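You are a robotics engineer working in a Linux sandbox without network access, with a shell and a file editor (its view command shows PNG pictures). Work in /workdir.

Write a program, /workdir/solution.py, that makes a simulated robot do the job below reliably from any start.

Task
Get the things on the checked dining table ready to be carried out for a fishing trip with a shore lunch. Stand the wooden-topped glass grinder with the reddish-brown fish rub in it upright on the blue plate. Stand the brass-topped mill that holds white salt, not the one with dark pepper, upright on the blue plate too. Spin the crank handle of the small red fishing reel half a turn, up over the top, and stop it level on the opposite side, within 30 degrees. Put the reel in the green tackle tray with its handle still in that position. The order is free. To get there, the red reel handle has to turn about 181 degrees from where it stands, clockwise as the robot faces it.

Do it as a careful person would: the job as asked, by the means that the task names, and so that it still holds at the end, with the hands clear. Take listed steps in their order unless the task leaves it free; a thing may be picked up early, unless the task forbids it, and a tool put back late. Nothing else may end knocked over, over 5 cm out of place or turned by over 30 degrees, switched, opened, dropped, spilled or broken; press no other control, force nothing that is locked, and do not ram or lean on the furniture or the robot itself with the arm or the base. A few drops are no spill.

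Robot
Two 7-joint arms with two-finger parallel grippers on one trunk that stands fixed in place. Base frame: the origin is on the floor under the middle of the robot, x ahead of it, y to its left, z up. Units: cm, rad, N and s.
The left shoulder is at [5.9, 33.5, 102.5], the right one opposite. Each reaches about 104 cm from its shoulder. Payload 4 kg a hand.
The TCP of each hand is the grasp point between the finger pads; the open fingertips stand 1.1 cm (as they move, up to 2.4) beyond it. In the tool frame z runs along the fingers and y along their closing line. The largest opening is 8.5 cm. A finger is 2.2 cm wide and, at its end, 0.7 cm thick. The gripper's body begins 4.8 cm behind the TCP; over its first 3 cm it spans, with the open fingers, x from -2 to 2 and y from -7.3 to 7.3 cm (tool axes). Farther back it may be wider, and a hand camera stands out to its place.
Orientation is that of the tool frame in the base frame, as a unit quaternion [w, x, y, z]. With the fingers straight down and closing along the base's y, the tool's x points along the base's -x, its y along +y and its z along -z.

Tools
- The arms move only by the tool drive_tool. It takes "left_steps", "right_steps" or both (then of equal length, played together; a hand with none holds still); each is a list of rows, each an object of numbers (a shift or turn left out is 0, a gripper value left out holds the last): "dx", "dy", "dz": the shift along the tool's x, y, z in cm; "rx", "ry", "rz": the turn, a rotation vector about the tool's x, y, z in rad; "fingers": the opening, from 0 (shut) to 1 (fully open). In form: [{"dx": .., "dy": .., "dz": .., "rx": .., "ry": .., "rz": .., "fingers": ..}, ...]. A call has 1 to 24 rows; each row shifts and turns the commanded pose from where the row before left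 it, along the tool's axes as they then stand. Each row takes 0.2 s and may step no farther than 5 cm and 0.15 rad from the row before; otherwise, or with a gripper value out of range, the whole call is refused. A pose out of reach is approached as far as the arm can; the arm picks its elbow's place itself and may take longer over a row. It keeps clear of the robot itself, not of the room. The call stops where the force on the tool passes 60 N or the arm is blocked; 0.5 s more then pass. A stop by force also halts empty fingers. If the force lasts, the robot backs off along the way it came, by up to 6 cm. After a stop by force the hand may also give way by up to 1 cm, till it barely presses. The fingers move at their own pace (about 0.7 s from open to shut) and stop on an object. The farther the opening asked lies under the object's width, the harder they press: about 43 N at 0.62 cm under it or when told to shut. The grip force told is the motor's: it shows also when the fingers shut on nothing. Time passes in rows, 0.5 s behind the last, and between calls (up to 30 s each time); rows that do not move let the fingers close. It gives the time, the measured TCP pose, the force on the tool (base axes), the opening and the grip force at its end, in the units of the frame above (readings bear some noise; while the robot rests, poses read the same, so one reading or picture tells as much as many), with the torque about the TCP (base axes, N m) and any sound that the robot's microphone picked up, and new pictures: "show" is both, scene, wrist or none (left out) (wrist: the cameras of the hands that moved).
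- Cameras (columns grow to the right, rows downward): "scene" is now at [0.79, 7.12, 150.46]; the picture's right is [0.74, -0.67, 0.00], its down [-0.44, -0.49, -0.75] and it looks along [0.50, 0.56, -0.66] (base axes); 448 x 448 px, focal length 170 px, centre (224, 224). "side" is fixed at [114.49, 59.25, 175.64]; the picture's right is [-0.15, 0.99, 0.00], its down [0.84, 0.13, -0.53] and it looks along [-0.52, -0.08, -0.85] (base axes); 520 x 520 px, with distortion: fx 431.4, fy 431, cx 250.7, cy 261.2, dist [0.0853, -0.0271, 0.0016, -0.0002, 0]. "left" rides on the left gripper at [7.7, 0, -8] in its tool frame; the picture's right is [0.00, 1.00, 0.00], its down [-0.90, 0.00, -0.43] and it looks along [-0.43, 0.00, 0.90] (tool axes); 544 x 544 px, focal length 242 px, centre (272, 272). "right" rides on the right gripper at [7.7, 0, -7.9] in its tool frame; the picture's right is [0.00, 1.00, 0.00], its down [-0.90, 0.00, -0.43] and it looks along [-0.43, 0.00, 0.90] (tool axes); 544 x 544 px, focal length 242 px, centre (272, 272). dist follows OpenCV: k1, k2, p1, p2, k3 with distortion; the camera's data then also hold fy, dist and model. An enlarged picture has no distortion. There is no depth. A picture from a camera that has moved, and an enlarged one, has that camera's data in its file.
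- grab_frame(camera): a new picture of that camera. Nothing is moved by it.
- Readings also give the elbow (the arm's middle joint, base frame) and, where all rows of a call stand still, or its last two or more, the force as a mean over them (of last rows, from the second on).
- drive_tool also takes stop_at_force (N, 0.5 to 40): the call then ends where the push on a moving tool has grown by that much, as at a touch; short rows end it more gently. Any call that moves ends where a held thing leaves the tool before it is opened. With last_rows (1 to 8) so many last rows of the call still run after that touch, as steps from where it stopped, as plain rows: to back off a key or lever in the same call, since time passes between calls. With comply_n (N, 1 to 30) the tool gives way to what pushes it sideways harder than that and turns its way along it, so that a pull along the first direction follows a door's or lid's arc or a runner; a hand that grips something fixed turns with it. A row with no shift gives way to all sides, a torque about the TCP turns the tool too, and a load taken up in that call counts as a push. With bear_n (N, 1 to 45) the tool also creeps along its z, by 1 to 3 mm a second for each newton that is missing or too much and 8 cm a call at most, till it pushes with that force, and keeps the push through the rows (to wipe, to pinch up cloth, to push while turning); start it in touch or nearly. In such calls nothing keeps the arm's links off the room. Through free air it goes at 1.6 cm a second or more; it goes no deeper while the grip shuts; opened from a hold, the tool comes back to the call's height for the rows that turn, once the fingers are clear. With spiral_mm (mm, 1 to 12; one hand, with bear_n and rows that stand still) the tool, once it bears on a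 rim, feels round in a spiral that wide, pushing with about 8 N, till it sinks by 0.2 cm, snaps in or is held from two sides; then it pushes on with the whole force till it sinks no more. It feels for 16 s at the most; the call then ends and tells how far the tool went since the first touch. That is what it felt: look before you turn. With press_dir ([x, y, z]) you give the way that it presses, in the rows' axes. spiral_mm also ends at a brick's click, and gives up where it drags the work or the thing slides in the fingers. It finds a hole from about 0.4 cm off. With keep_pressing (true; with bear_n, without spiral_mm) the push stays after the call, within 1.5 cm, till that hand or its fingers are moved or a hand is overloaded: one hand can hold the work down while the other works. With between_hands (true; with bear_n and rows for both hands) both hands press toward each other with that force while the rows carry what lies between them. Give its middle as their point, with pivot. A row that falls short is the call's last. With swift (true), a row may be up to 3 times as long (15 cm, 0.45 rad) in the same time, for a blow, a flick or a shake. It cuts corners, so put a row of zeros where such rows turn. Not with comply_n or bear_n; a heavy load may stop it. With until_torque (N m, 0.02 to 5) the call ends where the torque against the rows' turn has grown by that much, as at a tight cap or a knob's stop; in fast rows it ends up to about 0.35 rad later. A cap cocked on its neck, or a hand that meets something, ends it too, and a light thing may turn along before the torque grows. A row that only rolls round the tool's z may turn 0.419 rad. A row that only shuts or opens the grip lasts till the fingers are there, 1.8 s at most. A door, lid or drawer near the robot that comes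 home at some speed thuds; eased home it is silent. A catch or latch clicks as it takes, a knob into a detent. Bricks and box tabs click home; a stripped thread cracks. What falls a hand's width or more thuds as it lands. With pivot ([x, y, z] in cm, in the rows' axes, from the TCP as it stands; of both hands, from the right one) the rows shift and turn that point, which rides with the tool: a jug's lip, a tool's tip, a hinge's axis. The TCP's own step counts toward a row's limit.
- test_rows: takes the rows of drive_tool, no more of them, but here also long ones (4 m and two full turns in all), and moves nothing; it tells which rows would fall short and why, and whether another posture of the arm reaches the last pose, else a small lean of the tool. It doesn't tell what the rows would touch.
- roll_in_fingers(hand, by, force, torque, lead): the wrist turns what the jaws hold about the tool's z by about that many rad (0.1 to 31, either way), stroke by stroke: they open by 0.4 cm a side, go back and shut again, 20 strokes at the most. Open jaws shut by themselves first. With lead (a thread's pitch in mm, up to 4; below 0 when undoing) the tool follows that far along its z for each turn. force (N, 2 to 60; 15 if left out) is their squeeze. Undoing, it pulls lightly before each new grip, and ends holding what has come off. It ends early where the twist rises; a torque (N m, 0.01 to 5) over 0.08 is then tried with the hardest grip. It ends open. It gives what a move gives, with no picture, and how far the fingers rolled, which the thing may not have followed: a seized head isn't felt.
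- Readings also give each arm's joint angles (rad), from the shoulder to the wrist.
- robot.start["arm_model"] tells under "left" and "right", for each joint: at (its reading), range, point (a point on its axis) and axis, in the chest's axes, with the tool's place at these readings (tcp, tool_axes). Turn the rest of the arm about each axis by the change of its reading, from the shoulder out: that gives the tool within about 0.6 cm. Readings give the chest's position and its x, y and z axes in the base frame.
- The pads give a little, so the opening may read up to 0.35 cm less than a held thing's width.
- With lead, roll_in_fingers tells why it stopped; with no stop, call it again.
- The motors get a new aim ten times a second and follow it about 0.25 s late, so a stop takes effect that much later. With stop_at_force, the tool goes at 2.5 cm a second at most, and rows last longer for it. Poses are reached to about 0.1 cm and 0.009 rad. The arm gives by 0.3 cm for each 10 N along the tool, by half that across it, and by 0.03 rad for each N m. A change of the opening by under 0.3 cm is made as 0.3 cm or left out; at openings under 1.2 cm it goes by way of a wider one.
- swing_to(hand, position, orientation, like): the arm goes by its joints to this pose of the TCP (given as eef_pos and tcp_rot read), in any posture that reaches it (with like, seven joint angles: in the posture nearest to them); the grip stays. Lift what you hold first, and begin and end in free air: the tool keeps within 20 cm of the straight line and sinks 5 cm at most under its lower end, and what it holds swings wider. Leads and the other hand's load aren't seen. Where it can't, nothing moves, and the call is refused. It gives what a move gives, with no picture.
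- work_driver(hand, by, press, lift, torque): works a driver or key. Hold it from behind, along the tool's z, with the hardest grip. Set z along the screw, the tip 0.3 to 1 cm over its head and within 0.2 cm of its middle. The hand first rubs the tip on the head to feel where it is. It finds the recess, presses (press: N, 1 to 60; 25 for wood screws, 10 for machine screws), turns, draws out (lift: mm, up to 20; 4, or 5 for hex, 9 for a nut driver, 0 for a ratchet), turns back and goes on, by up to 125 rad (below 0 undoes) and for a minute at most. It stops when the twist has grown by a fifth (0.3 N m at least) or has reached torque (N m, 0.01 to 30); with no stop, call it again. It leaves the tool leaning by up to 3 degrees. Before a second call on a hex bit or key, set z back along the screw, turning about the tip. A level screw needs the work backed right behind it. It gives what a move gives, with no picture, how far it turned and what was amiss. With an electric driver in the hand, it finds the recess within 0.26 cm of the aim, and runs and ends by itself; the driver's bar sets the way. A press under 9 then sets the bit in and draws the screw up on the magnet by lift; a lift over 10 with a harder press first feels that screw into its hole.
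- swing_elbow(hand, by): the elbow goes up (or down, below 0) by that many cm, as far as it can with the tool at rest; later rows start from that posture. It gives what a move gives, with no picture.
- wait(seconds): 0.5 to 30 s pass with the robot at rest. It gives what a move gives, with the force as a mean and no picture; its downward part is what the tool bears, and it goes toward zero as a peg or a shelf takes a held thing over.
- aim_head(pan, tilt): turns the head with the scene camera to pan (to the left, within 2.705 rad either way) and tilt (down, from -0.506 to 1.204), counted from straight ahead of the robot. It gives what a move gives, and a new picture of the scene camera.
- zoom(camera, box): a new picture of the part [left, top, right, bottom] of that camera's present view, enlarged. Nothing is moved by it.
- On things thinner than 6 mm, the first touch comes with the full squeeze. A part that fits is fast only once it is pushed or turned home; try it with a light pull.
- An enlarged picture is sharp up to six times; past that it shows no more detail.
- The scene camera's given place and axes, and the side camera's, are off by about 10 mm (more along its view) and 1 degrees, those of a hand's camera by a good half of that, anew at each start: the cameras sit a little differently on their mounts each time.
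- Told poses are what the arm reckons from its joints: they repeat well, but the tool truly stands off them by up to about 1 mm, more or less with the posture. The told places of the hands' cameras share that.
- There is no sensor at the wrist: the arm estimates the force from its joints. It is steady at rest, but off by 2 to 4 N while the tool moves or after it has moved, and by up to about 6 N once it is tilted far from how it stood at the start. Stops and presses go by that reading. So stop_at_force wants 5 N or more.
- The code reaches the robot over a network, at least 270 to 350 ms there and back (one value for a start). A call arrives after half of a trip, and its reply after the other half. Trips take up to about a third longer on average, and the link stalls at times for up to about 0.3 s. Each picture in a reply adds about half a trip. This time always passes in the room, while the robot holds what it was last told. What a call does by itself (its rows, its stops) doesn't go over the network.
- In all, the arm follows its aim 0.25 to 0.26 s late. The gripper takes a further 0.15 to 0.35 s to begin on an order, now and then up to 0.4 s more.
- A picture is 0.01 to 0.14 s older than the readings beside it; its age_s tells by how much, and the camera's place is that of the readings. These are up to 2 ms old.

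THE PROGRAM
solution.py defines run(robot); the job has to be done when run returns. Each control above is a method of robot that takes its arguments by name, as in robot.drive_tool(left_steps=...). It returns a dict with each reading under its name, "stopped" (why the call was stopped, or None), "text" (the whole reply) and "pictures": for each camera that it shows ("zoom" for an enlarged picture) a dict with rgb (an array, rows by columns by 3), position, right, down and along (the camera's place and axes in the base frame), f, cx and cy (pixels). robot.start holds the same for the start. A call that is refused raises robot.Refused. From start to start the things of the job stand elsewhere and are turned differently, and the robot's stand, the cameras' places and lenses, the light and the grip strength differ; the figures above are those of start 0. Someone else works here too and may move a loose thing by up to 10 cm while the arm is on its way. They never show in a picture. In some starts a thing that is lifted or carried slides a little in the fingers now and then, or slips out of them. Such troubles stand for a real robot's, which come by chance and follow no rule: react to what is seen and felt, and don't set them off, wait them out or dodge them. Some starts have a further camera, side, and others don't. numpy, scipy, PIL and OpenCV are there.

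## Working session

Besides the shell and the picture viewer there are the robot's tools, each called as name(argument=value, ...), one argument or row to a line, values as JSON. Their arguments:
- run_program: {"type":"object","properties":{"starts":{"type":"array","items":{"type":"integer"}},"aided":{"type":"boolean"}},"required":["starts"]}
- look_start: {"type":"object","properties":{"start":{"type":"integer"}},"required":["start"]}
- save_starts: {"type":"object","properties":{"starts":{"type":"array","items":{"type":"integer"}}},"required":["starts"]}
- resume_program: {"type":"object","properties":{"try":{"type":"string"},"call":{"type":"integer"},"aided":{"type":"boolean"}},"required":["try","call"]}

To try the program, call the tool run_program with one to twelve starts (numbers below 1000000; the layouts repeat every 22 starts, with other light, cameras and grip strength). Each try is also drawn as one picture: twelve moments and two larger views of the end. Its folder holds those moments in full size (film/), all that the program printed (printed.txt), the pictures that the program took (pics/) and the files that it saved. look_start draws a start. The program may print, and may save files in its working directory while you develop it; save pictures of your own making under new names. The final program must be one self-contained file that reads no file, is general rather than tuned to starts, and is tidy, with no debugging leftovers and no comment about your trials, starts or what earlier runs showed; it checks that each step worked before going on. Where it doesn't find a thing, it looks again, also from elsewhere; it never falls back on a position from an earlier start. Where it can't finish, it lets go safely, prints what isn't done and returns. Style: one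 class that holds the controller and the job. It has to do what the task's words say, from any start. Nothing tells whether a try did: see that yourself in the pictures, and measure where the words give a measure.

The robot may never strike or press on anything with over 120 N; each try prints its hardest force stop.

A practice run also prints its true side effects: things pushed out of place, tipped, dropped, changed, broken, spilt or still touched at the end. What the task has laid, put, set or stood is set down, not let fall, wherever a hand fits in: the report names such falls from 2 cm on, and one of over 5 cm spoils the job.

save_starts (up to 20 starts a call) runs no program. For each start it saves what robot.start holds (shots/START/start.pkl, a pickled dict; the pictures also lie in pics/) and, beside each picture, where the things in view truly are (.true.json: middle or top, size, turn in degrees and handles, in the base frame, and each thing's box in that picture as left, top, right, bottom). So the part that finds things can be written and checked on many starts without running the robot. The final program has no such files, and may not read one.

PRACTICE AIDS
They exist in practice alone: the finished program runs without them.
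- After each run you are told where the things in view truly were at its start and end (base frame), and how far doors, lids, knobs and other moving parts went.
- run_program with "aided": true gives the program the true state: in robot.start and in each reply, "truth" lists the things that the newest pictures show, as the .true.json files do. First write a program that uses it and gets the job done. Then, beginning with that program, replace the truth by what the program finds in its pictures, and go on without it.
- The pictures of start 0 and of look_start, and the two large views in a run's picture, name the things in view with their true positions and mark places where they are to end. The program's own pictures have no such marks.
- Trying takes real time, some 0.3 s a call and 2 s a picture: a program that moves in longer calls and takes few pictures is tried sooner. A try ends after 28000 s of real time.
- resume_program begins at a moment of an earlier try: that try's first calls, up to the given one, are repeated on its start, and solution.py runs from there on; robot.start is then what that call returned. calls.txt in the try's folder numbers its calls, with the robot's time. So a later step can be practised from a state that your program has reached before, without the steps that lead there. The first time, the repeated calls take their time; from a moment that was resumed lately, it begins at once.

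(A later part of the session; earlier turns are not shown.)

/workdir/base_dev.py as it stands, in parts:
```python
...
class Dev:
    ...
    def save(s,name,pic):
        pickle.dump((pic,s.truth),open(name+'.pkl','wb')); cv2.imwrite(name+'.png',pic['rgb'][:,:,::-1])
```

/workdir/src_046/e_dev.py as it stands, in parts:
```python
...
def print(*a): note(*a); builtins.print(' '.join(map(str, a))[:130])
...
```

View /workdir/runs/047_start160/film.png

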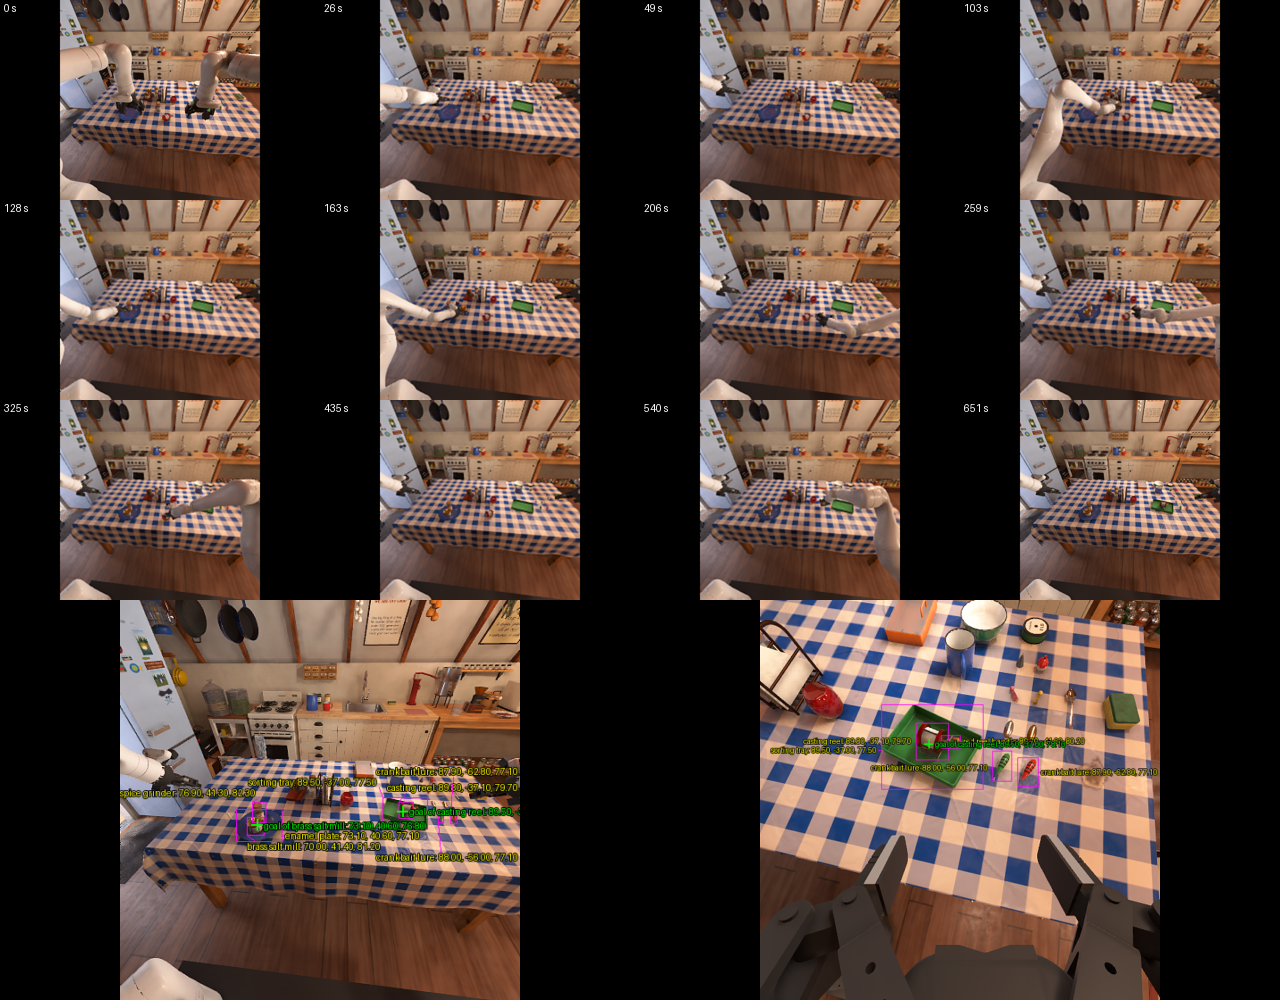

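```bash
cd /workdir; cmp solution.py runs/047_start165/solution.py && echo same; grep -c "left the tool" runs/04[67]_*/printed.txt | grep -v ":0"; grep -l "isn't where" runs/04[67]_*/printed.txt | wc -l; grep -l "out of reach" runs/04[67]_*/printed.txt; grep -l "All is done" runs/04[67]_*/printed.txt | wc -l
python - <<'E'
import glob,re
from PIL import Image, ImageDraw
tiles=[]
for d in ('046_start207','046_start147','047_start160'):
    calls=[l.split() for l in open(f'runs/{d}/calls.txt')]
    names=[c[-1] for c in calls]
    for k,n in enumerate(names):
        if n=='swing_to' and k>40:
            j=max(i for i in range(k) if names[i]=='grab_frame')
            f=glob.glob(f'runs/{d}/pics/*{calls[j][0]}_right.png')
            f=[x for x in f if int(re.search(r'(\d+)_right',x).group(1))==int(calls[j][0])]
            if f and k-j>=4:
                im=Image.open(f[0]).convert('RGB').resize((220,220)); ImageDraw.Draw(im).text((3,3),f'{d[-3:]} #{calls[j][0]} +{k-j}',fill='yellow'); tiles.append(im)
W=5; out=Image.new('RGB',(220*W,220*((len(tiles)+W-1)//W)))
for i,t in enumerate(tiles): out.paste(t,(220*(i%W),220*(i//W)))
out.save('v/slips.png'); print(len(tiles))
E
```

```text
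same
runs/046_start147/printed.txt:1
runs/046_start207/printed.txt:2
runs/047_start160/printed.txt:1
7
runs/046_start229/printed.txt
24
4
```

View /workdir/v/slips.png

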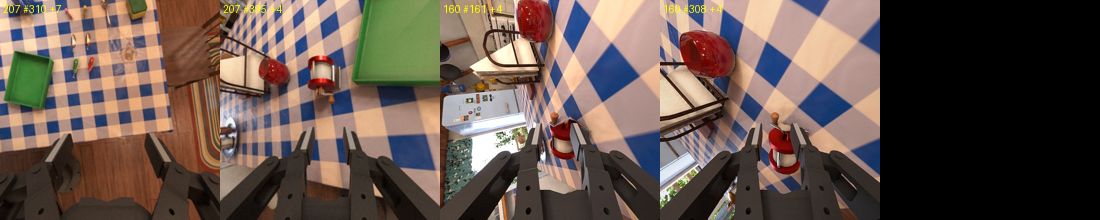

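```bash
cd /workdir; python - <<'E'
import glob,re
from PIL import Image, ImageDraw
tiles=[]
for d in ('046_start207','046_start147','047_start160'):
    pics=sorted((int(m.group(1)),m.group(2),f) for f in glob.glob(f'runs/{d}/pics/*.png') if (m:=re.search(r'/(\d+)_(left|right)\.png',f)))
    s=''.join(p[1][0] for p in pics)
    for m in re.finditer('rl{7}r{7}',s):
        p=pics[m.start()]
        if p[0]<40: continue
        im=Image.open(p[2]).convert('RGB').resize((220,220)); ImageDraw.Draw(im).text((3,3),f'{d[-3:]} #{p[0]}',fill='yellow'); tiles.append(im)
W=5; out=Image.new('RGB',(220*W,220*((len(tiles)+W-1)//W)))
for i,t in enumerate(tiles): out.paste(t,(220*(i%W),220*(i//W)))
out.save('v/slips2.png'); print(len(tiles))
E
```

```text
9
```

View /workdir/v/slips2.png

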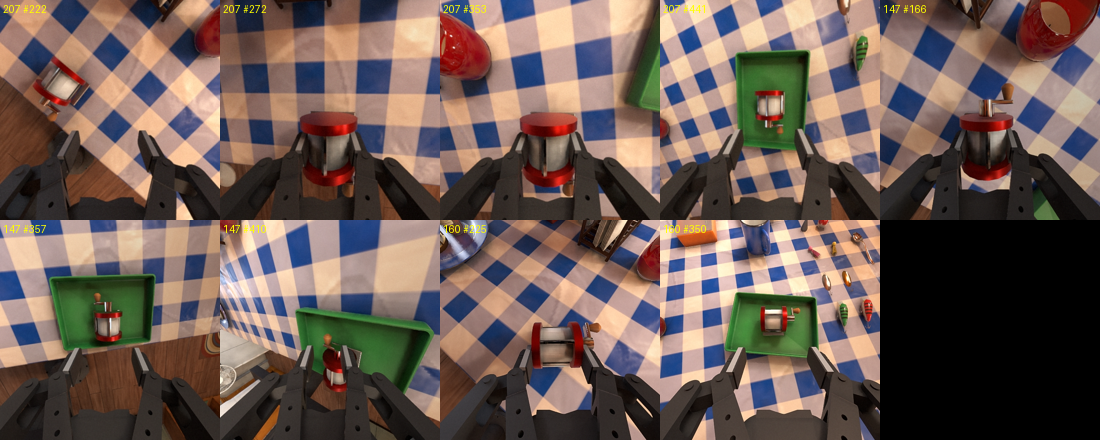

